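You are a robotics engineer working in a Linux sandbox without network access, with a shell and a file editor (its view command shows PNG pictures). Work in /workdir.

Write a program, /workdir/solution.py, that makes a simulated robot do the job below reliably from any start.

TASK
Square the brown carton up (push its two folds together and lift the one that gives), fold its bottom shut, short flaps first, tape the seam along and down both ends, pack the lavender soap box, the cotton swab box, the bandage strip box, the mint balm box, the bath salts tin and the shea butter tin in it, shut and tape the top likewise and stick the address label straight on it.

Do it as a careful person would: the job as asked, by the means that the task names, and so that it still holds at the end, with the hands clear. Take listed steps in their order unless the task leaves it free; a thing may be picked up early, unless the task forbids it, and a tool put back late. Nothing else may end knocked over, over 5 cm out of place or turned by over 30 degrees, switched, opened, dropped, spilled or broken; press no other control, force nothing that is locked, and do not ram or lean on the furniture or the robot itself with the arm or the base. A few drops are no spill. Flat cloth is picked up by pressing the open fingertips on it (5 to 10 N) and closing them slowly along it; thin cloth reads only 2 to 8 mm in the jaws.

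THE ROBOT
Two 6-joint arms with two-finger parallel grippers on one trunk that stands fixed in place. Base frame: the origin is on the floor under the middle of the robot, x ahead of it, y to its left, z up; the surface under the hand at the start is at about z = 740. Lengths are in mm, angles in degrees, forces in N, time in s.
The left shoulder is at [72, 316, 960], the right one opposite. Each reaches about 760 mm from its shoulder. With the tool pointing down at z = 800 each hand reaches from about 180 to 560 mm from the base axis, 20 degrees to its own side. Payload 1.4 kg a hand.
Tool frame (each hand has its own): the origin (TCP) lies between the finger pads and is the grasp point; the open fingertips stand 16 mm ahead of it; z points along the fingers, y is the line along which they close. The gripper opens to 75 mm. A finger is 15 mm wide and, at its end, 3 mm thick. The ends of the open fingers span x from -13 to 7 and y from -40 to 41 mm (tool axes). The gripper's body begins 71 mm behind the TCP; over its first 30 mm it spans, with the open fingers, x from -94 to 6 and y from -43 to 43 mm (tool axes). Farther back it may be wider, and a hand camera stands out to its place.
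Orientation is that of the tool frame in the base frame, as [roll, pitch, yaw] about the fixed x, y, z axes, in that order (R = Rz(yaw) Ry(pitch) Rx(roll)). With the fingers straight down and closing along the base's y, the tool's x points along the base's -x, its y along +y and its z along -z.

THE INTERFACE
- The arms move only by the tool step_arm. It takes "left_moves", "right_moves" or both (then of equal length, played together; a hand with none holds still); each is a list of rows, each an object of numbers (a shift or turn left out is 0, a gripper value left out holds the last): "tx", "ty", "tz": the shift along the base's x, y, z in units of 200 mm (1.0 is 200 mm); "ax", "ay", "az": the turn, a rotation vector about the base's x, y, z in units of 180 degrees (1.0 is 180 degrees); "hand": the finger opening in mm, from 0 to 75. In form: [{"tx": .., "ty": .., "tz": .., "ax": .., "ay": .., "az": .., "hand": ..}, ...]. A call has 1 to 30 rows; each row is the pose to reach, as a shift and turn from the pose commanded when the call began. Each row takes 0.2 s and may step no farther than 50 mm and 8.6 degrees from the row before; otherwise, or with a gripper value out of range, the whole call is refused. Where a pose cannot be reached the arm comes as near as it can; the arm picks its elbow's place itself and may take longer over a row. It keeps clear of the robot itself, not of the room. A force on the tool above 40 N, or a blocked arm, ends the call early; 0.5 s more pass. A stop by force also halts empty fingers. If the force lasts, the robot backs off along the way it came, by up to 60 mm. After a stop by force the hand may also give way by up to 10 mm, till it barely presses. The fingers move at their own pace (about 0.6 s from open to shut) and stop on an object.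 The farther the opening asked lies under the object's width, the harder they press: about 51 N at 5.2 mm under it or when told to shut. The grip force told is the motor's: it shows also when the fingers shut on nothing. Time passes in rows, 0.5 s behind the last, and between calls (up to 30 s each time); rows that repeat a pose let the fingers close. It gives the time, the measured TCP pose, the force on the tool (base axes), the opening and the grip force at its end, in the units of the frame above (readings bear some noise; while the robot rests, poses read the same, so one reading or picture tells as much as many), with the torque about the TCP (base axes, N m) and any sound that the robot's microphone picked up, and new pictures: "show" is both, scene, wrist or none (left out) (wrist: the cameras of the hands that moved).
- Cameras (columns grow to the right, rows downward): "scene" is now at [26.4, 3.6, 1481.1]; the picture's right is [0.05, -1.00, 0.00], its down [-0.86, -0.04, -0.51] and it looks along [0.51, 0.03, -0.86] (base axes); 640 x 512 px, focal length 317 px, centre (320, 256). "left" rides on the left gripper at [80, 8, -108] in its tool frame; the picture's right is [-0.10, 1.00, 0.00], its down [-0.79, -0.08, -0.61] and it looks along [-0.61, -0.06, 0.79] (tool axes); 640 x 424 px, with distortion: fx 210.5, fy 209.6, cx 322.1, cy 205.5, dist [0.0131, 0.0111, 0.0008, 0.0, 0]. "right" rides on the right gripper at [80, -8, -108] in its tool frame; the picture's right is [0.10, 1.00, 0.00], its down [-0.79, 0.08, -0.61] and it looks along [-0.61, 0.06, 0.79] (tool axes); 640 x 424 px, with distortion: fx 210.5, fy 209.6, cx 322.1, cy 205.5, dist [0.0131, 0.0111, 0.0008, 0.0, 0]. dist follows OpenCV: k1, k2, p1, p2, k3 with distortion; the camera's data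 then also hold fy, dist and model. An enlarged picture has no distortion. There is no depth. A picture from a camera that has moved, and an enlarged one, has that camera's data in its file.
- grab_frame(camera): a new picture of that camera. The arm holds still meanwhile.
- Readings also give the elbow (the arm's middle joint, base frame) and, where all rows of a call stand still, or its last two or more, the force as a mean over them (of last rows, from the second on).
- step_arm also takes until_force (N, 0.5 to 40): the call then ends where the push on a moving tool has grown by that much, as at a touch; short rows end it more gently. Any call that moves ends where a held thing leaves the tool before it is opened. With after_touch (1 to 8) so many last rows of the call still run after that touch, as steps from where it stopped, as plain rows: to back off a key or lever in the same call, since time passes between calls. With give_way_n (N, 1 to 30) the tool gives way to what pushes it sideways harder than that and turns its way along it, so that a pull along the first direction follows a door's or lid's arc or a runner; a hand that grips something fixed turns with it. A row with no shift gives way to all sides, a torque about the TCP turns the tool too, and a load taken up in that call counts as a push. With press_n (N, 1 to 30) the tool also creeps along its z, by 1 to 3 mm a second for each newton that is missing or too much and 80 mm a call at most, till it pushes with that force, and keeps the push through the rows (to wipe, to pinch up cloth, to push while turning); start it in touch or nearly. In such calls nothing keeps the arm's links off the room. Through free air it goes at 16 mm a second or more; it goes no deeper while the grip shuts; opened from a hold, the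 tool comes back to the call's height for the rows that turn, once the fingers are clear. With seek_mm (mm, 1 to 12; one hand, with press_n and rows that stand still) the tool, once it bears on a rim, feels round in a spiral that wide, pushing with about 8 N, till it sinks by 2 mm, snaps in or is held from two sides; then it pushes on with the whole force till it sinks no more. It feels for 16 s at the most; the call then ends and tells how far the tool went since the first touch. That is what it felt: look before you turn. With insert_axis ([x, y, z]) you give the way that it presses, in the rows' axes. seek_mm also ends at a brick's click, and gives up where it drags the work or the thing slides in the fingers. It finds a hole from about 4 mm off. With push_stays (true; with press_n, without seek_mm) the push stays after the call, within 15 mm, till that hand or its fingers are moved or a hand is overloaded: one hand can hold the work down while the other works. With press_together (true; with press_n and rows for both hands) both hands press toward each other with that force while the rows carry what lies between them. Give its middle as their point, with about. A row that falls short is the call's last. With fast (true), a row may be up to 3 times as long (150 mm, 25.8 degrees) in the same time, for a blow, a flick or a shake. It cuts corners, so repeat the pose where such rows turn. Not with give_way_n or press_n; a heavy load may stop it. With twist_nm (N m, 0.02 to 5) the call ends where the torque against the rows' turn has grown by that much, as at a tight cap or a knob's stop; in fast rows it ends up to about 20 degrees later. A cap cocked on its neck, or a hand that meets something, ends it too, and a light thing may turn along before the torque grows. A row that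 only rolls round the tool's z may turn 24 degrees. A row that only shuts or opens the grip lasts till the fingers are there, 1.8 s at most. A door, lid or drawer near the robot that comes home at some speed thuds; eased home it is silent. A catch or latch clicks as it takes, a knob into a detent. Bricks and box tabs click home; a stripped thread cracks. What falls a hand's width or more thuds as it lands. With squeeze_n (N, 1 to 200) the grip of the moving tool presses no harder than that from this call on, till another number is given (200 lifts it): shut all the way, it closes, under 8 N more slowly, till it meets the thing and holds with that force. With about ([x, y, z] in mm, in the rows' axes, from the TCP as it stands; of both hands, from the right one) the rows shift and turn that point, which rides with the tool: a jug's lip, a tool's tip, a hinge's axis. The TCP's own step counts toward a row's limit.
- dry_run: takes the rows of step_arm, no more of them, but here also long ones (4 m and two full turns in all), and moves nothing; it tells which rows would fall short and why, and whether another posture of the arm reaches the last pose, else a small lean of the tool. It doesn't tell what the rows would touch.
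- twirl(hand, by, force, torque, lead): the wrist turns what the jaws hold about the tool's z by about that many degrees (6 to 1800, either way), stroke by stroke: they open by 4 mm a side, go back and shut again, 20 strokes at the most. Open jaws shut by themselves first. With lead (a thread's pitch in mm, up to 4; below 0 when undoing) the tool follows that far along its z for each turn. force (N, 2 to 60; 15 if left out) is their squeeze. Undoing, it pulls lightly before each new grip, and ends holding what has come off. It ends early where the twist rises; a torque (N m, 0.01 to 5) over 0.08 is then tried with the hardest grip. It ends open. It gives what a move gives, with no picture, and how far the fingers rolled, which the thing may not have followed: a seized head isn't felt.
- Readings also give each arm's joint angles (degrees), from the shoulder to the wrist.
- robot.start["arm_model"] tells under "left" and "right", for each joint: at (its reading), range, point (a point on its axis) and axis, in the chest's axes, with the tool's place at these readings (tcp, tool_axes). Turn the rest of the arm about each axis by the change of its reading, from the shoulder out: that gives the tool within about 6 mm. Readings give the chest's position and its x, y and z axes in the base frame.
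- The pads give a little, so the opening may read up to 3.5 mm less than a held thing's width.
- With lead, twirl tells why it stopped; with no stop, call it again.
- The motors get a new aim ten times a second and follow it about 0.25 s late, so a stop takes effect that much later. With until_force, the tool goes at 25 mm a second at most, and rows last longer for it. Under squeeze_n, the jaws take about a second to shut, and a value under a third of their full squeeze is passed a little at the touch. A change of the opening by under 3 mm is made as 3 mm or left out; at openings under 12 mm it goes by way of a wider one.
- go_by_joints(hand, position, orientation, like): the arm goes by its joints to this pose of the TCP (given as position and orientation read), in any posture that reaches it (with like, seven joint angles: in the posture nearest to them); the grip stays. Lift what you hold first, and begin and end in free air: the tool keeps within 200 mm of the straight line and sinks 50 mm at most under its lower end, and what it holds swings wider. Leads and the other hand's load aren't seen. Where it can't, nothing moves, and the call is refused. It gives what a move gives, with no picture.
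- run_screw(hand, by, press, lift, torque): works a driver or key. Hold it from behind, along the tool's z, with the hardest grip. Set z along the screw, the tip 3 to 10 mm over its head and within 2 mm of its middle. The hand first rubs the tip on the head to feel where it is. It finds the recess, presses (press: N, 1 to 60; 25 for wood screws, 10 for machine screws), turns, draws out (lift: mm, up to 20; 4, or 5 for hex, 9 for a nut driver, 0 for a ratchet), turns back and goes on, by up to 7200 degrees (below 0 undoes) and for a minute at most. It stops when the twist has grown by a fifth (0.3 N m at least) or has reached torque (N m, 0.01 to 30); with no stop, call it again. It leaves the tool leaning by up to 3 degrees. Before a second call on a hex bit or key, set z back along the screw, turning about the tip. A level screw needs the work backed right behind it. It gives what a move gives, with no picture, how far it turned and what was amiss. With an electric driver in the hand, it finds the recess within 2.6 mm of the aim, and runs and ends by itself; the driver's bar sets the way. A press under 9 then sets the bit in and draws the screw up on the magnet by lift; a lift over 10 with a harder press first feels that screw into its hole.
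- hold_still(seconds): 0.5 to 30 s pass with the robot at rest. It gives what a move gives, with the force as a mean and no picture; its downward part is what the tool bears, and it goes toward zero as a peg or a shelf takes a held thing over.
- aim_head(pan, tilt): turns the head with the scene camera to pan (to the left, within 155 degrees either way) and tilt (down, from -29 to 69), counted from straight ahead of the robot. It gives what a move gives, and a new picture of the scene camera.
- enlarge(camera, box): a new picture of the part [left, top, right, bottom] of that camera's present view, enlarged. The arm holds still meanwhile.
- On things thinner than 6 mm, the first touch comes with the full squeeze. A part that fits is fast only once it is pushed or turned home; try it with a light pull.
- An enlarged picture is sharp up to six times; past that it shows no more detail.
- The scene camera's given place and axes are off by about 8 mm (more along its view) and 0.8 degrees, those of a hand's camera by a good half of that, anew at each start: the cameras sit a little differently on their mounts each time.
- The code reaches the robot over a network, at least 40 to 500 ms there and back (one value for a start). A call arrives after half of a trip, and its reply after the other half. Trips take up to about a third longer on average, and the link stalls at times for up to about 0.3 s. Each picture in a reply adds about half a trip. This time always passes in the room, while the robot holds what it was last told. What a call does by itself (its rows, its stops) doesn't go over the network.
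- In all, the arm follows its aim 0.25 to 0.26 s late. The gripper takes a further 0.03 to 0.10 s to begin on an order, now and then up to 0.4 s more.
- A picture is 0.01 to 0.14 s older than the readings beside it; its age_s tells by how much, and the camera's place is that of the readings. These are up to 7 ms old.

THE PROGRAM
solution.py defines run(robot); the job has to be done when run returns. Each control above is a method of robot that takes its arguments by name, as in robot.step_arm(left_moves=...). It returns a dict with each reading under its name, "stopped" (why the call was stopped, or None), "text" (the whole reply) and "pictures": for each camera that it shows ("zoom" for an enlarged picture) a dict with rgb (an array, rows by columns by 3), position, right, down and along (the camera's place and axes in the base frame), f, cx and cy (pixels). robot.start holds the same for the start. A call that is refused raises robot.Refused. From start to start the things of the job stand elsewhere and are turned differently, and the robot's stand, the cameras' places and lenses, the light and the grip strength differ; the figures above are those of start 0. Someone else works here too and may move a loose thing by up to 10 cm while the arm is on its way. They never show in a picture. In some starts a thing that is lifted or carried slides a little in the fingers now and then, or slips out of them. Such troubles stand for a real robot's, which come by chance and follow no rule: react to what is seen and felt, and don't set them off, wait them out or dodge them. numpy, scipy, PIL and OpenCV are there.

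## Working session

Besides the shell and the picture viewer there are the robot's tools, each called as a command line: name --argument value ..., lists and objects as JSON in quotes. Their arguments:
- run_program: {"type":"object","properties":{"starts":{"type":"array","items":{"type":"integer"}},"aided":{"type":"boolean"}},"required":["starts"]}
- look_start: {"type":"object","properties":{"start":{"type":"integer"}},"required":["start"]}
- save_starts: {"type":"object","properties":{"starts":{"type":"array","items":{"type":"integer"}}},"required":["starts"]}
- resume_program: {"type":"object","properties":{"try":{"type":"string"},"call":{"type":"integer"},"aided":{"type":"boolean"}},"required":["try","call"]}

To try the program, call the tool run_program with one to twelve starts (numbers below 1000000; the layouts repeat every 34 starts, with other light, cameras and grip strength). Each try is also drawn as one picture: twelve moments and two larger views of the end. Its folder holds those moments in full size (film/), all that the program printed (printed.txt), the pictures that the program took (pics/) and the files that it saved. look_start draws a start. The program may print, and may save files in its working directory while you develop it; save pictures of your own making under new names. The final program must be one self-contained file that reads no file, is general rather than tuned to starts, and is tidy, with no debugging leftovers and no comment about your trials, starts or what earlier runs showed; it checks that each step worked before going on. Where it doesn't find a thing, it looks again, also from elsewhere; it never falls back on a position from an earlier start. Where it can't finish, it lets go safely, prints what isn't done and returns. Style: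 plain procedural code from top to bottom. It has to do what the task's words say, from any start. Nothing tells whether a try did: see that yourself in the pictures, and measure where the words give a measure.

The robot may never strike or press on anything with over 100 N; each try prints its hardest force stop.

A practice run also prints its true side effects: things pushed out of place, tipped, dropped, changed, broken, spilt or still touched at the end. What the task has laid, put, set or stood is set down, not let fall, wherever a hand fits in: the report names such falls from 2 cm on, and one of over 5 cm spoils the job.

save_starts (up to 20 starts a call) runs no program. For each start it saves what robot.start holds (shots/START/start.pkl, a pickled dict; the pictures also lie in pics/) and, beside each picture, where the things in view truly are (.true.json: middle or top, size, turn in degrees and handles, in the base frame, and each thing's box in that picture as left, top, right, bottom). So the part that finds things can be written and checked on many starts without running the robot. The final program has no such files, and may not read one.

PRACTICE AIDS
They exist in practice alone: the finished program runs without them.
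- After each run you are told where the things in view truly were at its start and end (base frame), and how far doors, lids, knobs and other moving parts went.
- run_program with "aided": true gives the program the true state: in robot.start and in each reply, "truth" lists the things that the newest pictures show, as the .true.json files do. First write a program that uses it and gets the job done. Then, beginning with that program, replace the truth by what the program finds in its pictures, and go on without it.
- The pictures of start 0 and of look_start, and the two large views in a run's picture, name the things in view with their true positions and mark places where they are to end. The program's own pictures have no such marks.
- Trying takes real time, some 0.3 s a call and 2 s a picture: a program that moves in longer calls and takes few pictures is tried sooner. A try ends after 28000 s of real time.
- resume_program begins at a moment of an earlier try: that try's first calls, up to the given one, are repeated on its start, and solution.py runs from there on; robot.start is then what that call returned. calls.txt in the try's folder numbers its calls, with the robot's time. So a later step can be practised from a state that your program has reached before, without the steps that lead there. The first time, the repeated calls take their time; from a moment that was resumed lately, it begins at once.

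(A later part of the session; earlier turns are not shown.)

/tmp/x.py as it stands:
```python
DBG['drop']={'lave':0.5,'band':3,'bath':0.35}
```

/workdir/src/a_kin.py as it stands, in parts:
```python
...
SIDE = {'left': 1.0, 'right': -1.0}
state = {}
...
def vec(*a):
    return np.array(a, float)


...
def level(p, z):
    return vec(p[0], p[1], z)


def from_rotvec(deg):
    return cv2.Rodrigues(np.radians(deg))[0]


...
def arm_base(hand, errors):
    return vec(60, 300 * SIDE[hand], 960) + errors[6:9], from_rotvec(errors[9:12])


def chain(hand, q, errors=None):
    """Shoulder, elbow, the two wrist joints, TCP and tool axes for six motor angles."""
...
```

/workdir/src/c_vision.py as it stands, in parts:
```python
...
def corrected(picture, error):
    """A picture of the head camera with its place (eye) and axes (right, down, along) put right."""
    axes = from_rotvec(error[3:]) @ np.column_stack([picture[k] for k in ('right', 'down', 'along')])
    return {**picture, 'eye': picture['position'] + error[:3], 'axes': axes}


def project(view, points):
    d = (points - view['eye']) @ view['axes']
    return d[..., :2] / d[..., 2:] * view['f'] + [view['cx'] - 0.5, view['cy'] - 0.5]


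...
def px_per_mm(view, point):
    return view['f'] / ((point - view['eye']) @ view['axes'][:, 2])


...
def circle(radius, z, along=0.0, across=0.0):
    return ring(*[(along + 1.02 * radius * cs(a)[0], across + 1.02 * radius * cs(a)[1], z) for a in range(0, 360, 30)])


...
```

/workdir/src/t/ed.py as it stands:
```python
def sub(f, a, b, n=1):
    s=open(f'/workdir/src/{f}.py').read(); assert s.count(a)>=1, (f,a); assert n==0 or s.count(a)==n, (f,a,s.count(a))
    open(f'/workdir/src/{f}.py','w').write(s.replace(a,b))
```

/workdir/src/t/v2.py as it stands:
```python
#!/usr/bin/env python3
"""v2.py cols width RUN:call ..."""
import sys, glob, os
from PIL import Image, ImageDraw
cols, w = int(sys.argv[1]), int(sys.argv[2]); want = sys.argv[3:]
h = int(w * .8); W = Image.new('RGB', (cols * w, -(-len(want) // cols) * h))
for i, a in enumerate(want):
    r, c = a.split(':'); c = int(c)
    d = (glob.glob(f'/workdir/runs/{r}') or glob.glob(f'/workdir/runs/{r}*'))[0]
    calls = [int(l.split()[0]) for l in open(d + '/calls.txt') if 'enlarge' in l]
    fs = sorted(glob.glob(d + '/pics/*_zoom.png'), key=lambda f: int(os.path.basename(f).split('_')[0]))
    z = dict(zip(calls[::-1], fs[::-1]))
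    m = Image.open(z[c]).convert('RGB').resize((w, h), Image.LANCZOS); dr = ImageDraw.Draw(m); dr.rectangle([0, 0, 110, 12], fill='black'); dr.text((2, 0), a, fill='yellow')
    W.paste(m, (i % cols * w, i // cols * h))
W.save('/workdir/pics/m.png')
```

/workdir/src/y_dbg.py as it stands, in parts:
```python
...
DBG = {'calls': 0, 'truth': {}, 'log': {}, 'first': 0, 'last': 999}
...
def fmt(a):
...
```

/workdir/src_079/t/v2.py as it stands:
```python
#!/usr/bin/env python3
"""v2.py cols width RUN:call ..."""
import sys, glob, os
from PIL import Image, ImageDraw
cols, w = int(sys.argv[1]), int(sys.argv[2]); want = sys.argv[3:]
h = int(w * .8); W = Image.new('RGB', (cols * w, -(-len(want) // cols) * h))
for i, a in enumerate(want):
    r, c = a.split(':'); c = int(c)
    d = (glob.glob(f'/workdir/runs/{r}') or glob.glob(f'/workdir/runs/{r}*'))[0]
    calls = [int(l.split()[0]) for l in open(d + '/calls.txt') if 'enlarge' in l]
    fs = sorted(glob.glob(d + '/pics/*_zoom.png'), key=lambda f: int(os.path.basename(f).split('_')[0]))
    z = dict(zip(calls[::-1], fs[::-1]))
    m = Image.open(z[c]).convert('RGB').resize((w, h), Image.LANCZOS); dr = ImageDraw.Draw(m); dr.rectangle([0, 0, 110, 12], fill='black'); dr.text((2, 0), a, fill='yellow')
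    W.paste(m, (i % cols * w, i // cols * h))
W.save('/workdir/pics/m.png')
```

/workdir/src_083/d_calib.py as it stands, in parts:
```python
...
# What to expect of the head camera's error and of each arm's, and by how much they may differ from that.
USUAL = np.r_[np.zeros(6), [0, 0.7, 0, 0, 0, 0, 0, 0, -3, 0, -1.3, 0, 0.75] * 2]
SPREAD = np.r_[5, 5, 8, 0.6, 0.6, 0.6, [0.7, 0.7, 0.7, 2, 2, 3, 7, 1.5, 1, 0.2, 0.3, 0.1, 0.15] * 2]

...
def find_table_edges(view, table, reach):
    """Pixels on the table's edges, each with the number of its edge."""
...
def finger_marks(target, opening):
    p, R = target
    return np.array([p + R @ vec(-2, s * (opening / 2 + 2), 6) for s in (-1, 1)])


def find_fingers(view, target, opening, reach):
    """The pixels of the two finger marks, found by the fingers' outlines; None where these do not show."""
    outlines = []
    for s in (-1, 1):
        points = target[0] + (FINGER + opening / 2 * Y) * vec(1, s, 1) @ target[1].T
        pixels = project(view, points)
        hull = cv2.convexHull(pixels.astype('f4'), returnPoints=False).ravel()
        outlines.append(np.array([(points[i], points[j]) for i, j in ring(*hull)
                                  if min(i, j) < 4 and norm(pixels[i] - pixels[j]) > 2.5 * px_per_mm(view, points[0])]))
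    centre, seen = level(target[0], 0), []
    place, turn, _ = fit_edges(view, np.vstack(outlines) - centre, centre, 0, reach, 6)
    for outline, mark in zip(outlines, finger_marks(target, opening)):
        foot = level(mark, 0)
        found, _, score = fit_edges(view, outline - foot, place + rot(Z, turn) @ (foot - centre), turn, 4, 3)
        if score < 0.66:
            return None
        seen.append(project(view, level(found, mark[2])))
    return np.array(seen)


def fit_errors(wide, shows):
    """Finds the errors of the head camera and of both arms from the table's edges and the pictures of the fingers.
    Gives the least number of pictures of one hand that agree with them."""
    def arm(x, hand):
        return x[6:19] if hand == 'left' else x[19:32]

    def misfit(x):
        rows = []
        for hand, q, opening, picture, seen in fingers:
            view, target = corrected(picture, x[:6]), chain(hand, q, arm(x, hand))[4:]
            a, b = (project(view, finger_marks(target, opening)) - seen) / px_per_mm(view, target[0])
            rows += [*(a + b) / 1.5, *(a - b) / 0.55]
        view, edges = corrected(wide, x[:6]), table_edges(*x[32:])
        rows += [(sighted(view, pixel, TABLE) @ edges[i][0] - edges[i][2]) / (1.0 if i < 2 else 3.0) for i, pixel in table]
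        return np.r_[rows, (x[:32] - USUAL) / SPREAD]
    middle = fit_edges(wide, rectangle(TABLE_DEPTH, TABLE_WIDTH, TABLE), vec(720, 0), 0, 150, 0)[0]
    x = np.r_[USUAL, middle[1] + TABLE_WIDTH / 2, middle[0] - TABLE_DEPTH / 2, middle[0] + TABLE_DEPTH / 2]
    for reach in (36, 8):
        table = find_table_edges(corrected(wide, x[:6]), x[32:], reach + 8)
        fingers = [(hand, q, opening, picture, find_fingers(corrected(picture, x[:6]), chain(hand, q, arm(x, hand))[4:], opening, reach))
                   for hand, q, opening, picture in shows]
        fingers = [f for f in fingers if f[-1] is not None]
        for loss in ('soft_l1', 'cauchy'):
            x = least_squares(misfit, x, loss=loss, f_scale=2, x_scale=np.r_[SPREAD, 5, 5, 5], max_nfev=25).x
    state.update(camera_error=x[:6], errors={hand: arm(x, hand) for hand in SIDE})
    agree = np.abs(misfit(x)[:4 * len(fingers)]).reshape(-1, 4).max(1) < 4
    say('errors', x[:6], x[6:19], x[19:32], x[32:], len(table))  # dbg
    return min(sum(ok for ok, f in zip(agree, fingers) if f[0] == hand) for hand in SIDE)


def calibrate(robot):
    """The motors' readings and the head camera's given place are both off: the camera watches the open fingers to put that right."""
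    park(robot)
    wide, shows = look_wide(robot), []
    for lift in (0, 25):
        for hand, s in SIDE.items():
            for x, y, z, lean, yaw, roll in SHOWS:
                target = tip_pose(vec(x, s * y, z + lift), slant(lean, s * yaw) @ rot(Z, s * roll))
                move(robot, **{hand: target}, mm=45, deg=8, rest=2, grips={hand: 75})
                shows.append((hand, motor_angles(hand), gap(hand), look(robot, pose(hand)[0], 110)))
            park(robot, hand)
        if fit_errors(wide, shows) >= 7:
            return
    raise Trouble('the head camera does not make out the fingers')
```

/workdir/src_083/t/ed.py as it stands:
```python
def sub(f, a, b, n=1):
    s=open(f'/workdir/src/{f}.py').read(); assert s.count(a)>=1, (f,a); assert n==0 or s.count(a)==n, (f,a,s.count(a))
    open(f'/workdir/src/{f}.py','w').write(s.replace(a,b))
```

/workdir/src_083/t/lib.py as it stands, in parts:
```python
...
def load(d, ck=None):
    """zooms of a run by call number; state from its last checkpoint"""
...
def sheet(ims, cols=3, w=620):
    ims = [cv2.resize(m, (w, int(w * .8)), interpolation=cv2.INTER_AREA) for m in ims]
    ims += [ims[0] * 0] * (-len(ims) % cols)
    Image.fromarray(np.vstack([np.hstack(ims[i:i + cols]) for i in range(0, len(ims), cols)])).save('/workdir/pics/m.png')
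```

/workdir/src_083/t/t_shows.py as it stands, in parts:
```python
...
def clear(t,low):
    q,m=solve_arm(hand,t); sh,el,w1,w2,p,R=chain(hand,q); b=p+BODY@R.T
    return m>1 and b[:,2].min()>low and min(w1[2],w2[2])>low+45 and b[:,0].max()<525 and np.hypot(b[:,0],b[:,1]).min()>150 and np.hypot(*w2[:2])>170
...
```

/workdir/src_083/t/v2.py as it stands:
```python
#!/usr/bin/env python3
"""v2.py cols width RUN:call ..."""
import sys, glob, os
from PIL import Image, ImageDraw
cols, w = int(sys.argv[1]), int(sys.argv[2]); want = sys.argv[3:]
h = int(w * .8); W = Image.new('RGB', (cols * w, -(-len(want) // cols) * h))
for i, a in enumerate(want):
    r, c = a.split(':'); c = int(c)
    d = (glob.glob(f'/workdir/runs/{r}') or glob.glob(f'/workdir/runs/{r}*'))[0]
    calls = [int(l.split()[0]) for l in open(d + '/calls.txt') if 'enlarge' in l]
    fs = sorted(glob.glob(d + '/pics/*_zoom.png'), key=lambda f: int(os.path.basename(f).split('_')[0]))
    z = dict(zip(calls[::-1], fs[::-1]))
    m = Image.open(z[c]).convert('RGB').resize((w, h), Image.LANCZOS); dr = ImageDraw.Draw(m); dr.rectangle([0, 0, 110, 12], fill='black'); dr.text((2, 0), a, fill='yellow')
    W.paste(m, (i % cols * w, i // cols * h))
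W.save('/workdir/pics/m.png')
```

```bash
cd /workdir; for d in runs/090_start{110,126,116,121,108}; do echo "== $d"; sed -n '/stage 2/,$p' $d/log.txt | grep -vE "dragged|135 |END" | cut -c1-170; done
```

```text
== runs/090_start110
#65 == stage 2 squaring the carton up t=105
#68 [-4.2 0.5 -1.2 -2.2 -2.8 -0.6]
#69 [-4.1 0.9 -0.8 0.2 -1.8 -0.4]
#72   saw flat [473.3 27] -97.1 score 1.10
#75 [9 3 -1.2 2.5 -2.5 -0.6]
#76 [8 0.9 -1 2 -0.8 -0.4]
#79   saw flat [494 29.5] -92.4 score 1.05
#81 down  | l p[502 233 755] e[-2 -5 10] a[-2 1 1] F[-4 0 11] g0 | r p[487 -176 755] e[-1 -0 7] a[0 0 0] F[4 1 11] g0
#81 -0.10
#83 squeezed  | l p[502 228 757] e[1 18 1] a[4 -0 -0] F[0 9 7] g0 | r p[487 -146 757] e[-3 -23 -3] a[-6 0 1] F[-4 -10 2] g0
#83   span 366.05 368
#84 squeezed  | l p[501 222 757] e[7 58 -19] a[15 -4 -2] F[4 27 8] g0 | r p[488 -140 759] e[-6 -69 -19] a[-18 0 1] F[-6 -26 1] g0
#84   span 353.36 354
#85 9  | l p[501 222 757] e[7 58 -19] a[15 -4 -2] F[4 27 9] g0 | r p[487 -138 779] e[-6 -69 -22] a[-19 0 1] F[0 -23 0] g0
#86 68  | l p[502 229 756] e[-0 9 4] a[2 -0 -0] F[2 3 8] g0 | r p[493 -55 888] e[1 -5 -0] a[-2 -0 0] F[2 -2 1] g0
#86   span 302.69 312
#94   saw tube [486.7 -10.2] -92.5 score 1.02 0.65 err [1.7 4.8] -0.5
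#94 c[485 -15 742] y-92.0 t0 
#95 == stage 3 standing it bottom up t=204
== runs/090_start126
#65 == stage 2 squaring the carton up t=97
#68 [4.9 3.3 -2.2 9.3 0.4 -0.2]
#69 [5 3 -1.9 8.9 0.7 0.3]
#72   saw flat [473.1 5.5] -85.4 score 1.04 err [-0.3 2.3] 0.6
#75 [19.1 2 -1.3 -12 -1.6 -0.7]
#76 [15.5 -0.5 -1.9 -10.5 -1.5 -0.1]
#79   saw flat [475.7 1.5] -94.7 score 1.06 err [-0.6 2.2] 0.3
#81 down  | l p[493 206 754] e[-1 -4 9] a[-1 0 0] F[-4 1 9] g0 | r p[459 -203 755] e[-2 0 7] a[0 1 -0] F[2 0 12] g0
#81 0.32
#83 squeezed  | l p[491 201 755] e[1 19 -1] a[5 -1 -1] F[5 11 8] g0 | r p[462 -172 757] e[-5 -21 -3] a[-6 1 1] F[-5 -9 1] g0
#83   span 366.63 368
#84 squeezed  | l p[490 195 756] e[8 59 -21] a[16 -4 -3] F[-2 29 9] g0 | r p[461 -167 759] e[-11 -66 -19] a[-18 1 2] F[-5 -24 1] g0
#84   span 354.94 354
#85 9  | l p[490 195 756] e[8 59 -21] a[16 -4 -3] F[-1 28 10] g0 | r p[458 -165 779] e[-13 -66 -22] a[-18 1 2] F[-1 -24 -1] g0
#86 68  | l p[493 209 755] e[1 17 2] a[4 -1 -1] F[-3 10 9] g0 | r p[456 -139 878] e[-14 -61 -10] a[-16 2 2] F[-5 -24 6] g0
#86   span 363.47 312
#87 MISHAP the carton tilts but does not open
#93   saw flat [476.2 10.4] -94.3 score 1.06 0.60 err [-1.4 2.2] -0.3
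#93 c[483 85 742] y-94.0 t0 
#96 [-9.7 -1.5 -1.2 4.1 -2.2 -1]
#97 [-8.7 -1.4 0.3 3.9 -2.1 -1.4]
#100   saw flat [472.4 4.8] -88.1 score 1.04 err [-1.3 1.8] -0.1
#102 down  | l p[465 210 754] e[-1 -4 8] a[-1 0 0] F[-2 0 9] g0 | r p[480 -200 756] e[-2 0 8] a[0 1 -0] F[4 1 12] g0
#102 0.92
#104 squeezed  | l p[464 205 755] e[-2 18 -2] a[4 0 -0] F[-4 9 7] g0 | r p[478 -170 758] e[-1 -22 -2] a[-6 0 1] F[-4 -9 -2] g0
#104   span 367.27 368
#105 squeezed  | l p[463 200 756] e[-2 56 -22] a[15 -2 -1] F[4 28 7] g0 | r p[476 -164 758] e[-0 -67 -18] a[-18 -2 2] F[-2 -26 1] g0
#105   span 354.79 354
#106 9  | l p[463 200 756] e[-2 56 -22] a[16 -2 -2] F[-4 27 7] g0 | r p[474 -162 780] e[-2 -67 -19] a[-18 -2 3] F[2 -25 1] g0
#107 68  | l p[465 206 755] e[-2 9 2] a[2 0 -0] F[4 5 8] g0 | r p[475 -82 886] e[-1 -7 -2] a[-2 -0 0] F[-5 -4 -0] g0
#107   span 305.55 312
#115   saw tube [471.5 -26.6] -88.2 score 1.10 0.73 err [-3.5 -4.6] -0.2
#115 c[475 -22 742] y-88.0 t0 
#116 == stage 3 standing it bottom up t=260
== runs/090_start116
#65 == stage 2 squaring the carton up t=102
#68 [-12 4.1 -4.5 -2.7 0.8 0.4]
#69 [-6.7 4.5 -3.3 -6.6 1.1 0.2]
#72   saw flat [493.5 -2.7] -82.6 score 1.06 err [8.1 -1.3] 0.4
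#75 [20.2 0.3 -1.6 -6.9 -0.8 -1]
#76 [14.4 0.6 -2.9 -6 -0.3 0.1]
#79   saw flat [494 -8.1] -92.5 score 1.05 err [8 -1.2] 0.5
#81 down  | l p[504 197 752] e[0 -3 7] a[-1 0 0] F[-1 0 6] g0 | r p[486 -212 755] e[-1 1 7] a[-0 0 -0] F[4 1 10] g0
#81 0.12
#83 squeezed  | l p[503 192 753] e[1 19 -3] a[5 -1 -0] F[1 9 5] g0 | r p[488 -180 758] e[-2 -19 -2] a[-5 0 1] F[-2 -8 3] g0
#83   span 364.14 368
#84 squeezed  | l p[502 186 754] e[7 59 -23] a[16 -3 -2] F[-5 26 6] g0 | r p[486 -174 759] e[-6 -64 -17] a[-17 0 2] F[5 -23 2] g0
#84   span 351.47 354
#85 9  | l p[502 186 754] e[7 59 -23] a[16 -3 -2] F[-3 27 6] g0 | r p[485 -173 779] e[-7 -65 -20] a[-18 0 2] F[-0 -24 -1] g0
#86 68  | l p[504 200 753] e[1 17 0] a[4 -1 -1] F[5 8 7] g0 | r p[483 -146 879] e[-8 -58 -9] a[-15 1 1] F[-3 -23 6] g0
#86   span 360.88 312
#87 MISHAP the carton tilts but does not open
#93   saw flat [494 -0.1] -92.5 score 1.07 0.66 err [8 -1.2] 0.5
#93 c[490 78 742] y-93.0 t0 
#96 [-9 -2.2 -3 2.1 -2 -0.3]
#97 [-7.5 -2.1 -1.2 1.8 -2.3 -1.3]
#100   saw flat [488.1 -7.2] -88.7 score 1.04 err [7.8 -1.2] 0.3
#102 down  | l p[483 198 752] e[-1 -4 6] a[-1 0 0] F[4 0 7] g0 | r p[494 -212 755] e[-1 0 7] a[-0 0 -0] F[3 0 11] g0
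#102 -0.01
#104 squeezed  | l p[483 194 753] e[-1 18 -3] a[5 -0 -0] F[4 10 5] g0 | r p[494 -179 757] e[0 -19 -2] a[-5 -0 1] F[4 -5 1] g0
#104   span 364.60 368
#105 squeezed  | l p[482 187 754] e[1 57 -23] a[16 -2 -1] F[3 26 5] g0 | r p[492 -173 758] e[0 -64 -18] a[-17 -2 2] F[3 -24 2] g0
#105   span 352.04 354
#106 9  | l p[482 187 754] e[1 57 -23] a[16 -2 -1] F[4 27 4] g0 | r p[492 -171 780] e[1 -64 -18] a[-17 -2 3] F[4 -22 0] g0
#107 68  | l p[483 194 753] e[-1 10 0] a[2 -0 -0] F[-4 4 5] g0 | r p[490 -94 886] e[-0 -7 -1] a[-2 -0 0] F[-6 -4 -1] g0
#107   span 306.84 312
#115   saw tube [487.2 -38.6] -88.9 score 1.15 0.74 err [5.2 -7.6] 0.1
#115 c[482 -31 742] y-89.0 t0 
#116 == stage 3 standing it bottom up t=268
== runs/090_start121
#65 == stage 2 squaring the carton up t=96
#68 [7.6 4.7 -3.4 4.7 -0.4 -1.2]
#69 [5.4 2.4 -2.9 5 0.1 -0.9]
#72   saw flat [428.4 -61.1] -94.0 score 1.01 err [-0.2 0.7] 0.0
#74 down  | l p[442 143 753] e[-1 -4 6] a[-1 1 0] F[-2 1 8] g0 | r p[411 -261 754] e[-6 5 5] a[1 1 -1] F[-1 3 6] g0
#74 -1.09
#76 squeezed  | l p[441 139 754] e[-0 17 -3] a[5 -0 -0] F[3 9 6] g0 | r p[416 -235 755] e[-4 -19 -3] a[-5 1 1] F[-0 -8 -1] g0
#76   span 367.28 368
#77 squeezed  | l p[441 134 755] e[4 54 -23] a[16 -3 -1] F[5 26 4] g0 | r p[416 -230 756] e[-8 -61 -18] a[-18 0 3] F[-4 -25 1] g0
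#77   span 356.47 354
#78 9  | l p[441 134 755] e[4 54 -24] a[16 -3 -1] F[5 27 6] g0 | r p[415 -228 778] e[-8 -61 -19] a[-18 0 3] F[0 -24 -0] g0
#79 68  | l p[442 141 754] e[-1 9 -0] a[2 -0 -0] F[5 5 6] g0 | r p[422 -148 885] e[-1 -6 -3] a[-2 -0 0] F[4 -3 0] g0
#79   span 306.85 312
#87   saw tube [422.8 -96.4] -94.6 score 1.13 0.61 err [-2.2 4.6] 0.4
#87 c[425 -101 742] y-95.0 t0 rbf=-0
#88 == stage 3 standing it bottom up t=169
== runs/090_start108
#66 == stage 2 squaring the carton up t=110
#69 [7.2 4.1 -3.4 1.6 -1.2 -1.1]
#70 [6.7 3.6 -3.2 2 -0.8 -0.8]
#73   saw flat [457.8 -29.3] -93.9 score 1.00 err [13.2 0.5] 0.1
#75 down  | l p[472 175 753] e[-1 -4 7] a[-2 0 0] F[-1 1 8] g0 | r p[445 -234 754] e[-2 -0 5] a[0 0 -0] F[3 2 11] g0
#75 -0.68
#77 squeezed  | l p[471 170 754] e[1 17 -2] a[4 -0 -1] F[-0 10 7] g0 | r p[447 -204 756] e[-3 -20 -3] a[-6 1 1] F[-4 -9 -0] g0
#77   span 366.85 368
#78 squeezed  | l p[469 165 755] e[6 56 -22] a[16 -3 -2] F[2 26 7] g0 | r p[446 -199 757] e[-8 -64 -19] a[-18 1 2] F[-3 -24 0] g0
#78   span 356.57 354
#79 9  | l p[469 165 755] e[6 56 -22] a[16 -3 -2] F[3 27 7] g0 | r p[446 -197 779] e[-8 -64 -20] a[-18 0 3] F[-1 -23 1] g0
#80 68  | l p[471 172 754] e[-0 9 1] a[2 0 -0] F[4 4 6] g0 | r p[452 -116 887] e[-1 -7 -1] a[-2 -0 0] F[2 -1 1] g0
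#80   span 306.43 312
#88   saw tube [453.2 -63.9] -94.5 score 1.14 0.68 err [11.2 4.1] 0.5
#88 c[442 -68 742] y-95.0 t0 rbf=-0
#89 == stage 3 standing it bottom up t=186
```

```bash
cd /workdir/src; cat > /tmp/e.py <<'E'
exec(open('/workdir/src/t/ed.py').read())
sub('d_calib', '''        if fit_errors(wide, shows) >= 7:
''', '''        if DBG.get('shows'): pickle.dump((wide, shows), open('shows.pkl', 'wb'))  # dbg
        if fit_errors(wide, shows) >= 7:
''')
E
python3 /tmp/e.py; echo "DBG['shows']=True" > /tmp/x.py; python3 mk.py last=0 quiet /tmp/x.py; python3 t/v2.py 4 380 090_start106:4 090_start106:6 090_start106:8 090_start106:10 090_start106:12 090_start106:14 090_start106:16 090_start106:18 090_start106:20 090_start106:22 090_start106:24 090_start106:26
```

```text
(no output)
```

run_program --starts '[106]' --aided true

```text
start 106: the program ran to its end; ended at 100 s after 63 calls; force stops 0; side effects: none; picture: runs/091_start106/film.png
truly, at the start (base frame, mm): brown carton middle [409.0, 44.0, 742.0], turned -67.0 degrees; lavender soap box middle [583.0, 429.0, 763.0], turned -71.0 degrees; brown carton inside top [371.0, 28.0, 818.0], turned -67.0 degrees; cotton swab box middle [620.0, 325.0, 764.0], turned -71.0 degrees; bandage strip box middle [503.0, 400.0, 762.0], turned -71.0 degrees; mint balm box middle [540.0, 297.0, 766.0], turned -71.0 degrees; bath salts tin middle [428.0, 374.0, 773.0], turned -71.0 degrees; shea butter tin middle [464.0, 270.0, 766.0], turned -71.0 degrees; address label middle [530.0, -498.0, 824.0], turned -90.0 degrees; brown carton front bottom flap middle [330.0, 10.0, 742.0], turned to 0.0 degrees (shut 90.0, open 0.0); brown carton left bottom flap middle [320.0, 44.0, 748.0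], turned to 0.0 degrees (shut 90.0, open 0.0); brown carton back bottom flap middle [388.0, -128.0, 751.0], turned to 0.0 degrees (shut 90.0, open 0.0); brown carton left wall middle [396.0, 76.0, 748.0], turned to 2.0 degrees (shut 90.0, open 0.0); brown carton back wall middle [468.0, -94.0, 751.0], turned to 178.0 degrees (shut 90.0, open 0.0); brown carton left top flap middle [472.0, 109.0, 748.0], turned to 0.0 degrees (shut 90.0, open 0.0); brown carton front top flap middle [489.0, 78.0, 742.0], turned to 0.0 degrees (shut 90.0, open 0.0)
truly, at the end (base frame, mm): brown carton middle [409.0, 44.0, 742.0], turned -67.0 degrees; lavender soap box middle [583.0, 429.0, 763.0], turned -71.0 degrees; brown carton inside top [371.0, 28.0, 818.0], turned -67.0 degrees; cotton swab box middle [620.0, 325.0, 764.0], turned -71.0 degrees; bandage strip box middle [503.0, 400.0, 762.0], turned -71.0 degrees; mint balm box middle [540.0, 297.0, 766.0], turned -71.0 degrees; bath salts tin middle [428.0, 374.0, 773.0], turned -71.0 degrees; shea butter tin middle [464.0, 270.0, 766.0], turned -71.0 degrees; address label middle [530.0, -498.0, 824.0], turned -90.0 degrees; packing work board middle [505.0, -435.0, 744.0], turned -90.0 degrees; label feeder middle [556.0, -498.0, 786.0], turned -90.0 degrees; red tape gun middle [503.0, -372.0, 778.0], turned 0.0 degrees
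truly, parts that move: brown carton front bottom flap turns from 90 (shut) to 0 (open) degrees: 0 at the start, 0 to 0 on the way, 0 at the end; brown carton left bottom flap turns from 90 (shut) to 0 (open) degrees: 0 at the start, 0 to 0 on the way, 0 at the end; brown carton back bottom flap turns from 90 (shut) to 0 (open) degrees: 0 at the start, 0 to 0 on the way, 0 at the end; brown carton left wall turns from 90 (shut) to 0 (open) degrees: 2 at the start, 2 to 2 on the way, 2 at the end; brown carton back wall turns from 90 (shut) to 0 (open) degrees: 178 at the start, 178 to 178 on the way, 178 at the end; brown carton left top flap turns from 90 (shut) to 0 (open) degrees: 0 at the start, 0 to 0 on the way, 0 at the end; brown carton front top flap turns from 90 (shut) to 0 (open) degrees: 0 at the start, 0 to 0 on the way, 0 at the end; brown carton back top flap turns from 90 (shut) to 0 (open) degrees: 0 at the start, 0 to 0 on the way, 0 at the end
Stopped at calibrating: row 3 steps farther than a row can; nothing moved. Not done: calibrating, finding the things, squaring the carton up, standing it bottom up, folding the bottom shut, taping the bottom, turning it upright, packing, bringing it back, folding the top shut, taping the top, putting the tape gun back, sticking the label on.
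```

View /workdir/pics/m.png

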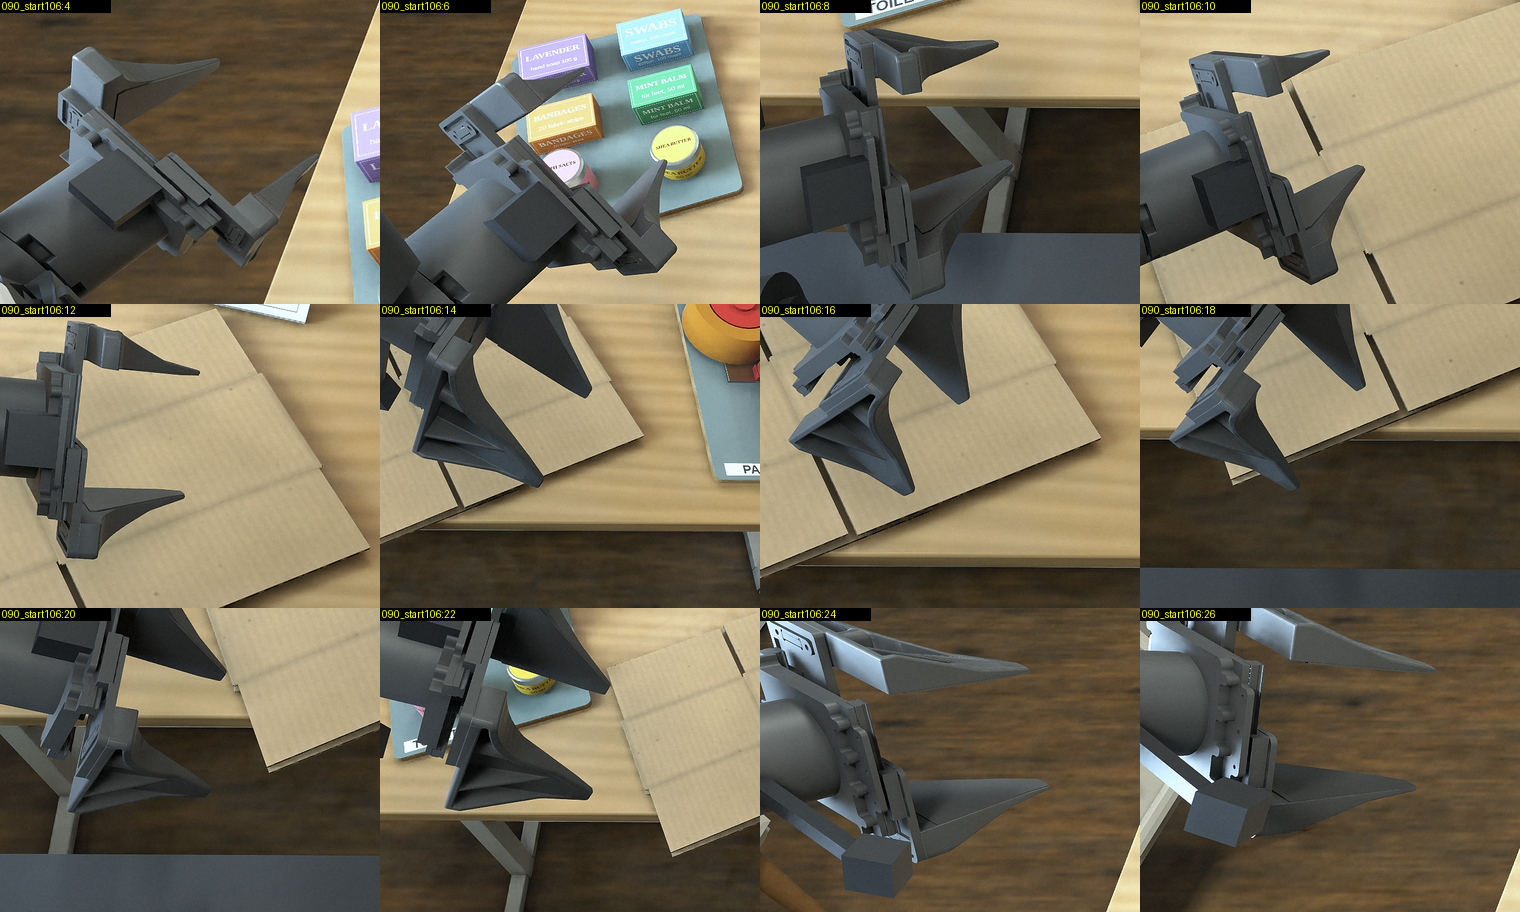

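```bash
cd /workdir/src/t; grep -h errors /workdir/runs/079_start4/log.txt /workdir/runs/091*/log.txt; cat > cal3.py <<'E'
exec(open('/workdir/src/t/lib.py').read())
wide, shows = pickle.load(open(glob.glob(f'/workdir/runs/{sys.argv[1]}*/shows.pkl')[0],'rb'))
say=lambda *a: print(*[fmt(x) for x in a])
old=find_fingers; calls=[]
def find_fingers(view,target,opening,reach):
    r=old(view,target,opening,reach); calls.append((view,target,opening,r))
    print(len(calls)%24, reach, None if r is None else fmt((r-project(view,finger_marks(target,opening)))/px_per_mm(view,target[0])))
    return r
print(fit_errors(wide,shows[:24]))
ims=[]
for view,target,opening,r in calls[:12]:
    im=view['rgb'].copy()
    for p in project(view,finger_marks(target,opening)): cv2.circle(im,tuple(map(int,p)),6,(255,0,0),2)
    for p in (r if r is not None else []): cv2.circle(im,tuple(map(int,p)),6,(0,255,0),2)
    ims.append(im)
sheet(ims,4,380)
E
python3 cal3.py 091
```

```text
#52 errors [0.9 -8.9 -13.7 0.2 -0.3 -0.2] [-0.1 0.7 0.7 4.5 0 -0.3 6 1.1 -3.3 -0 -1.2 0 0.7] [0.3 0.6 -0 -1.3 0.4 -2.5 -17.8 -0.6 -2.8 0.1 -1.1 0 0.7] [508.7 285 1146.4] 25
#102 errors [0.6 -8.3 -14.2 0.1 -0.3 -0.2] [0.1 0.4 1 4.4 0.3 -0.2 7.2 1.4 -3.2 0.1 -1 -0 0.7] [0.3 0.5 0 -1.2 0.5 -2.5 -17.3 -0.7 -2.9 0.1 -1 0 0.7] [507.9 284.9 1146.5] 25
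#52 errors [-13.7 -1 13.3 0 0.3 0.3] [-5.5 1.7 -0.2 2.1 -8.2 -1.4 4.1 -6.3 -3.5 -1.4 -1.1 0 0.8] [0.3 0.6 0.1 -1.6 0.4 -2.5 7 1.6 -3.1 0.3 -1.1 0 0.6] [513.1 311.3 1171.3] 25
1 36 [-28.4 13.7 -29.9 12.9]
2 36 None
3 36 None
4 36 [-8.2 -24.4 -5.4 -21.5]
5 36 [-16.2 -19.5 -14.9 -16.2]
6 36 [-36.5 -25.8 -18.3 -19.4]
7 36 [-12.4 -11.1 -19 -16.3]
8 36 None
9 36 None
10 36 [1 -26 1.2 -15.9]
11 36 None
12 36 None
13 36 None
14 36 [-7.1 -16.5 -5.2 -17.8]
15 36 [45.4 24.3 46.9 21.6]
16 36 [-2.5 -18.1 -1.7 -20.6]
17 36 [0.2 -17.8 -0.4 -20.5]
18 36 [0.8 -18.9 -0.2 -21.1]
19 36 [-2.9 -18.1 -2.2 -19.9]
20 36 None
21 36 None
22 36 [-6.6 -19 -7.5 -22.4]
23 36 None
0 36 [-15.2 -12.1 -18 -7.7]
1 8 [-0.6 -0.1 -4 2.3]
2 8 [5 -11.1 12.2 -7.8]
3 8 None
4 8 [1.3 -10 1.8 -7.4]
5 8 [12.1 -1.1 12.3 0.1]
6 8 [-3.1 1.5 6.2 3.2]
7 8 None
8 8 [-22.6 -7.7 -3.3 0.2]
9 8 None
10 8 [0.3 -4.7 1 4]
11 8 None
12 8 None
13 8 [2 0 1.7 0.8]
14 8 [0.4 0 -0.5 -0]
15 8 [-1.1 -0 -1.3 -1.1]
16 8 [0.3 -0 0.2 0.1]
17 8 [1 -0.4 0.9 -0.1]
18 8 [0.1 -0.4 0.1 -0.5]
19 8 [-1.5 0.8 -1.5 0.8]
20 8 [-0.8 0.7 -0.9 0.8]
21 8 [-1.3 0 -1.2 0.5]
22 8 [-0.5 -0 -1 -0]
23 8 None
0 8 [-1.2 0.4 -0.8 0.1]
errors [-13.7 -1 13.3 0 0.3 0.3] [-5.5 1.7 -0.2 2.1 -8.2 -1.4 4.1 -6.3 -3.5 -1.4 -1.1 0 0.8] [0.3 0.6 0.1 -1.6 0.4 -2.5 7 1.6 -3.1 0.3 -1.1 0 0.6] [513.1 311.3 1171.3] 25
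0
```

View /workdir/pics/m.png

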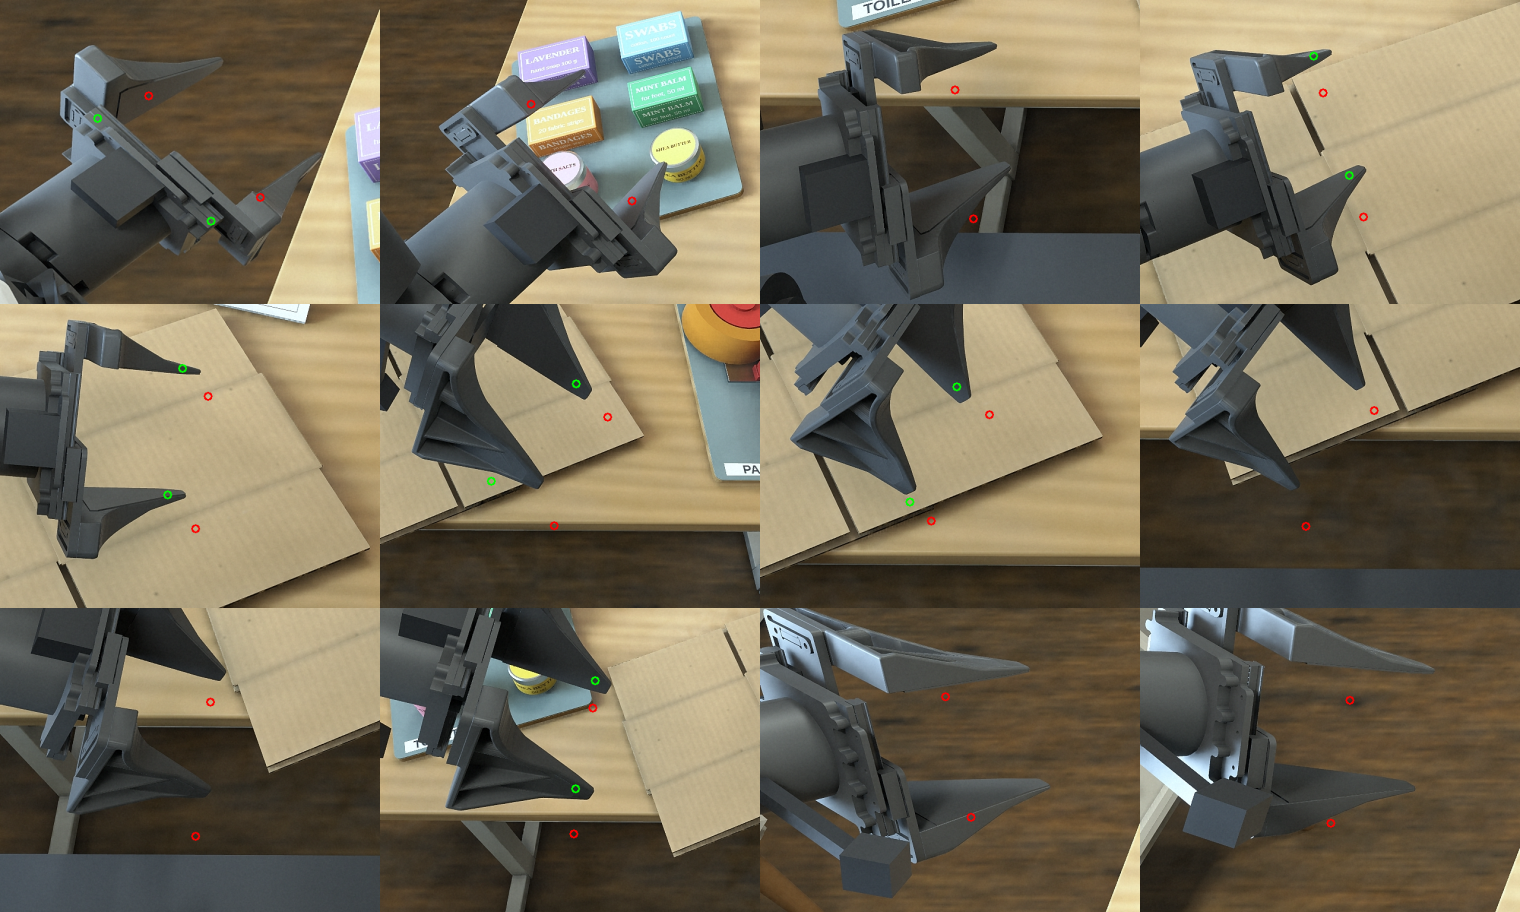

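```bash
cd /workdir/src/t; cat > reg.py <<'E'
import glob,re,numpy as np
np.set_printoptions(suppress=True,linewidth=200,precision=2)
A=[];seen=set()
for f in sorted(glob.glob('/workdir/runs/*/log.txt')):
    s=open(f).read(); e=re.findall(r'errors (.*)',s); l=re.findall(r'saw address label .*err \[(.*?)\]',s); st=f.split('start')[1].split('/')[0]
    if not e or not l or st in seen: continue
    seen.add(st)
    g=[np.array(x.split(),float) for x in re.findall(r'\[(.*?)\]',e[-1])]; d=np.array(l[0].split(),float)
    for k,(s_,a) in enumerate(((1,g[1]),(-1,g[2]))): A.append([s_,*a,*d,int(st)])
A=np.array(A); print(len(A))
for s_ in (1,-1):
    B=A[A[:,0]==s_]; print('mean',B[:,1:14].mean(0),'\nsd  ',B[:,1:14].std(0))
    X=np.c_[B[:,1:7],np.ones(len(B))]
    for name,y in (('x',B[:,7]-B[:,14]),('y',B[:,8]-B[:,15]),('z',B[:,9])):
        for cols in ([0,1,2,3,4,5,6],[3,6]):
            c=np.linalg.lstsq(X[:,cols],y,rcond=None)[0]; print(s_,name,c,'res',(y-X[:,cols]@c).std().round(2))
print(A[A[:,0]==1][:,[16,14,15]].T)
E
python3 reg.py
```

```text
50
mean [ 0.12  0.71  0.11 -1.34  0.55  0.11 -2.91  1.46 -2.74 -0.14 -1.13  0.    0.7 ] 
sd   [0.41 0.26 0.36 2.47 1.22 1.73 9.38 1.51 0.54 0.14 0.14 0.   0.03]
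1 x [ 2.48  1.47  3.47  3.95 -0.44 -0.04 -0.13] res 0.93
1 x [4.16 1.63] res 1.33
1 y [ 7.14 -0.03  0.21 -0.09 -3.17  0.51  2.39] res 0.62
1 y [-0.04  1.66] res 1.68
1 z [-0.58  0.21  0.91 -0.24  0.14  0.04 -3.32] res 0.25
1 z [-0.16 -2.96] res 0.38
mean [ 0.04  0.72  0.19  0.01  0.29 -0.31  2.69 -1.   -2.9   0.09 -1.14  0.    0.7 ] 
sd   [0.44 0.2  0.29 1.74 1.3  2.16 7.83 1.11 0.44 0.09 0.14 0.   0.04]
-1 x [-0.58  1.97  5.42  3.76  0.53 -0.35 -1.07] res 0.56
-1 x [3.9  1.61] res 1.85
-1 y [-5.46  0.11 -0.12  0.1   2.78 -0.78 -1.66] res 0.7
-1 y [-0.06 -0.74] res 2.19
-1 z [-0.36  0.13  0.46 -0.18  0.08  0.08 -3.07] res 0.28
-1 z [-0.15 -2.9 ] res 0.35
[[  1.   13.   19.   21.   22.   26.    4.    9.   16.    0.   33.   28.    5.    6.  108.  110.  116.  117.   12.  121.  126.  133.  138.  139.   17. ]
 [ -2.5  -1.5  -1.6   2.4  -1.5  -0.6 -13.5  -0.5  -0.9   5.9   6.    3.9  -3.9   6.9  10.9   2.6   5.6   4.6   1.9  -1.1  -2.5   4.4  -6.    4.9   1.9]
 [ -1.9  -3.5   0.9  -1.4   0.4  -0.1  -0.5  -2.5  -1.4  -1.4  -1.4   2.4   1.1   0.6  -0.1   0.   -2.1  -2.5   1.1   0.9   1.9   0.5   0.6  -0.1   1.9]]
```

```bash
cd /workdir/src; df -h /workdir | tail -1; cat > /tmp/e.py <<'E'
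exec(open('/workdir/src/t/ed.py').read())
sub('a_kin', '''    return vec(60, 300 * SIDE[hand], 960) + errors[6:9], from_rotvec(errors[9:12])
''', '''    """The readings are true for a hand that points down, so the base makes up for the offset of the wrist's pitch."""
    return vec(60 + 4.1 * errors[3], 300 * SIDE[hand], 960) + errors[6:9], from_rotvec(errors[9:12])
''')
sub('d_calib', "[0, 0.7, 0, 0, 0, 0, 0, 0, -3, 0, -1.3, 0, 0.75]", "[0, 0.7, 0, 0, 0, 0, 1.5, 0, -3, 0, -1.2, 0, 0.72]")
sub('d_calib', "[0.7, 0.7, 0.7, 2, 2, 3, 7, 1.5,", "[0.6, 0.5, 0.5, 3, 2, 3, 2.5, 1.5,")
sub('d_calib', '''    """The pixels of the two finger marks, found by the fingers' outlines; None where these do not show."""''',
 '''    """The pixels of the two finger marks, found by the fingers' outlines, and how clearly these show."""''')
sub('d_calib', '''    centre, seen = level(target[0], 0), []
''', '''    centre, seen, scores = level(target[0], 0), [], []
''')
sub('d_calib', '''        if score < 0.66:
            return None
        seen.append(project(view, level(found, mark[2])))
    return np.array(seen)
''', '''        seen.append(project(view, level(found, mark[2])))
        scores.append(score)
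    return np.array(seen), min(scores)
''')
sub('d_calib', '''    for reach in (36, 8):
        table = find_table_edges(corrected(wide, x[:6]), x[32:], reach + 8)
        fingers = [(hand, q, opening, picture, find_fingers(corrected(picture, x[:6]), chain(hand, q, arm(x, hand))[4:], opening, reach))
                   for hand, q, opening, picture in shows]
        fingers = [f for f in fingers if f[-1] is not None]
''', '''    for reach, pitches in ((24, (-4, 0, 4)), (12, (0,)), (4, (0,))):
        table, fingers = find_table_edges(corrected(wide, x[:6]), x[32:], 1.5 * reach + 8), []
        for hand, q, opening, picture in shows:
            targets = [chain(hand, q, arm(x, hand) + pitch * np.eye(13)[3])[4:] for pitch in pitches]
            seen, score = max((find_fingers(corrected(picture, x[:6]), target, opening, reach) for target in targets), key=lambda fit: fit[1])
            fingers += [(hand, q, opening, picture, seen)] * (score > 0.62)
''')
sub('d_calib', '''    Gives the least number of pictures of one hand that agree with them."""''', '''    They are taken over, and the answer is True, if enough pictures of each hand agree with them."""''')
sub('d_calib', '''    state.update(camera_error=x[:6], errors={hand: arm(x, hand) for hand in SIDE})
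''', '')
sub('d_calib', '''    say('errors', x[:6], x[6:19], x[19:32], x[32:], len(table))  # dbg
    return min(sum(ok for ok, f in zip(agree, fingers) if f[0] == hand) for hand in SIDE)
''', '''    say('errors', x[:6], x[6:19], x[19:32], x[32:], len(table), [sum(ok for ok, f in zip(agree, fingers) if f[0] == hand) for hand in SIDE], len(fingers))  # dbg
    if min(sum(ok for ok, f in zip(agree, fingers) if f[0] == hand) for hand in SIDE) < 7:
        return False
    state.update(camera_error=x[:6], errors={hand: arm(x, hand) for hand in SIDE})
    return True
''')
sub('d_calib', "if fit_errors(wide, shows) >= 7:", "if fit_errors(wide, shows):")
E
python3 /tmp/e.py; cat > t/cal3.py <<'E'
exec(open('/workdir/src/t/lib.py').read())
say=lambda *a: print(*[fmt(x) for x in a])
old=find_fingers; calls=[]
def find_fingers(view,target,opening,reach):
    r=old(view,target,opening,reach); calls.append((view,target,opening,r)); return r
for d in sys.argv[1:]:
  for f in sorted(glob.glob(f'/workdir/runs/{d}*/shows.pkl')):
    wide, shows = pickle.load(open(f,'rb')); t=time.time(); calls.clear()
    print(f.split('/')[-2], fit_errors(wide,shows[:24]), round(time.time()-t))
    print(' '.join('%.2f/%.0f'%(r[1],np.abs((r[0]-project(view,finger_marks(target,opening)))/px_per_mm(view,target[0])).max()) for view,target,opening,r in calls[-24:]))
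ims=[]
for view,target,opening,r in calls[-24:]:
    im=view['rgb'].copy()
    for p in project(view,finger_marks(target,opening)): cv2.circle(im,tuple(map(int,p)),6,(255,0,0),2)
    for p in r[0]: cv2.circle(im,tuple(map(int,p)),6,(0,255,0),2)
    ims.append(im)
sheet(ims,6,260)
E
python3 t/cal3.py 091
```

```text
/dev/vda        252G  4.9G   77G   6% /
errors [-25.9 -2.9 13.2 -0.1 0.3 0.3] [0.3 0.6 0.9 4.2 0.4 0.3 2.8 1.5 -3.5 -0 -1.3 -0 0.6] [0.3 0.5 0.1 -1.5 0.5 -2.6 1.1 -1.1 -2.9 0.2 -1.1 0 0.6] [509 298.6 1156.7] 25 [9 12] 23
091_start106 True 12
0.68/2 0.74/2 0.70/1 0.87/8 0.88/2 0.87/1 0.89/2 0.71/0 0.61/1 0.88/0 0.67/1 0.65/1 0.72/2 0.80/1 0.71/1 0.83/0 0.83/1 0.82/1 0.89/1 0.76/0 0.74/1 0.85/1 0.66/1 0.74/1
```

```bash
cd /workdir/src; sed -i 's/SPREAD = np.r_\[5, 5, 8,/SPREAD = np.r_[10, 6, 14,/' d_calib.py; python3 t/v2.py 3 520 090_start108:58 090_start110:58 090_start12:58 087_start6:58 090_start133:58 090_start121:58; grep "saw" /workdir/runs/090_start108/log.txt | head -12
```

```text
#55   saw address label [440.9 -448.1] -90.4 score 0.85 err [10.9 -0.1] -0.4
#56   saw address label [440.9 -448.1] -90.4 score 0.84 err [10.9 -0.1] -0.4
#57   saw red tape gun [415.4 -321.6] -1.1 score 0.73 0.96 err [12.4 0.4] -1.1
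#58   saw lavender soap box [428.6 249.4] 51.7 score 0.48 err [-6.4 -1.6] 88.7
#59   saw lavender soap box [444.6 250.6] 144.9 score 0.53 err [9.6 -0.4] 1.9
#60   saw cotton swab box [358.8 318.2] 142.3 score 0.59 err [11.8 0.2] -0.7
#61   saw bandage strip box [497.5 318.9] 142.5 score 0.59 err [11.5 -0.1] -0.5
#62   saw mint balm box [409.5 385.5] 142.6 score 0.72 err [10.5 0.5] -0.4
#63   saw bath salts tin [544.9 382] 0.0 score 0.59 err [9.9 0] 37.0
#64   saw shea butter tin [456.8 447.8] 0.0 score 0.58 err [9.8 -1.2] 37.0
#65   saw flat [424.9 -47.6] -100.4 score 1.03 err [11.6 1] 0.6
#73   saw flat [457.8 -29.3] -93.9 score 1.00 err [13.2 0.5] 0.1
```

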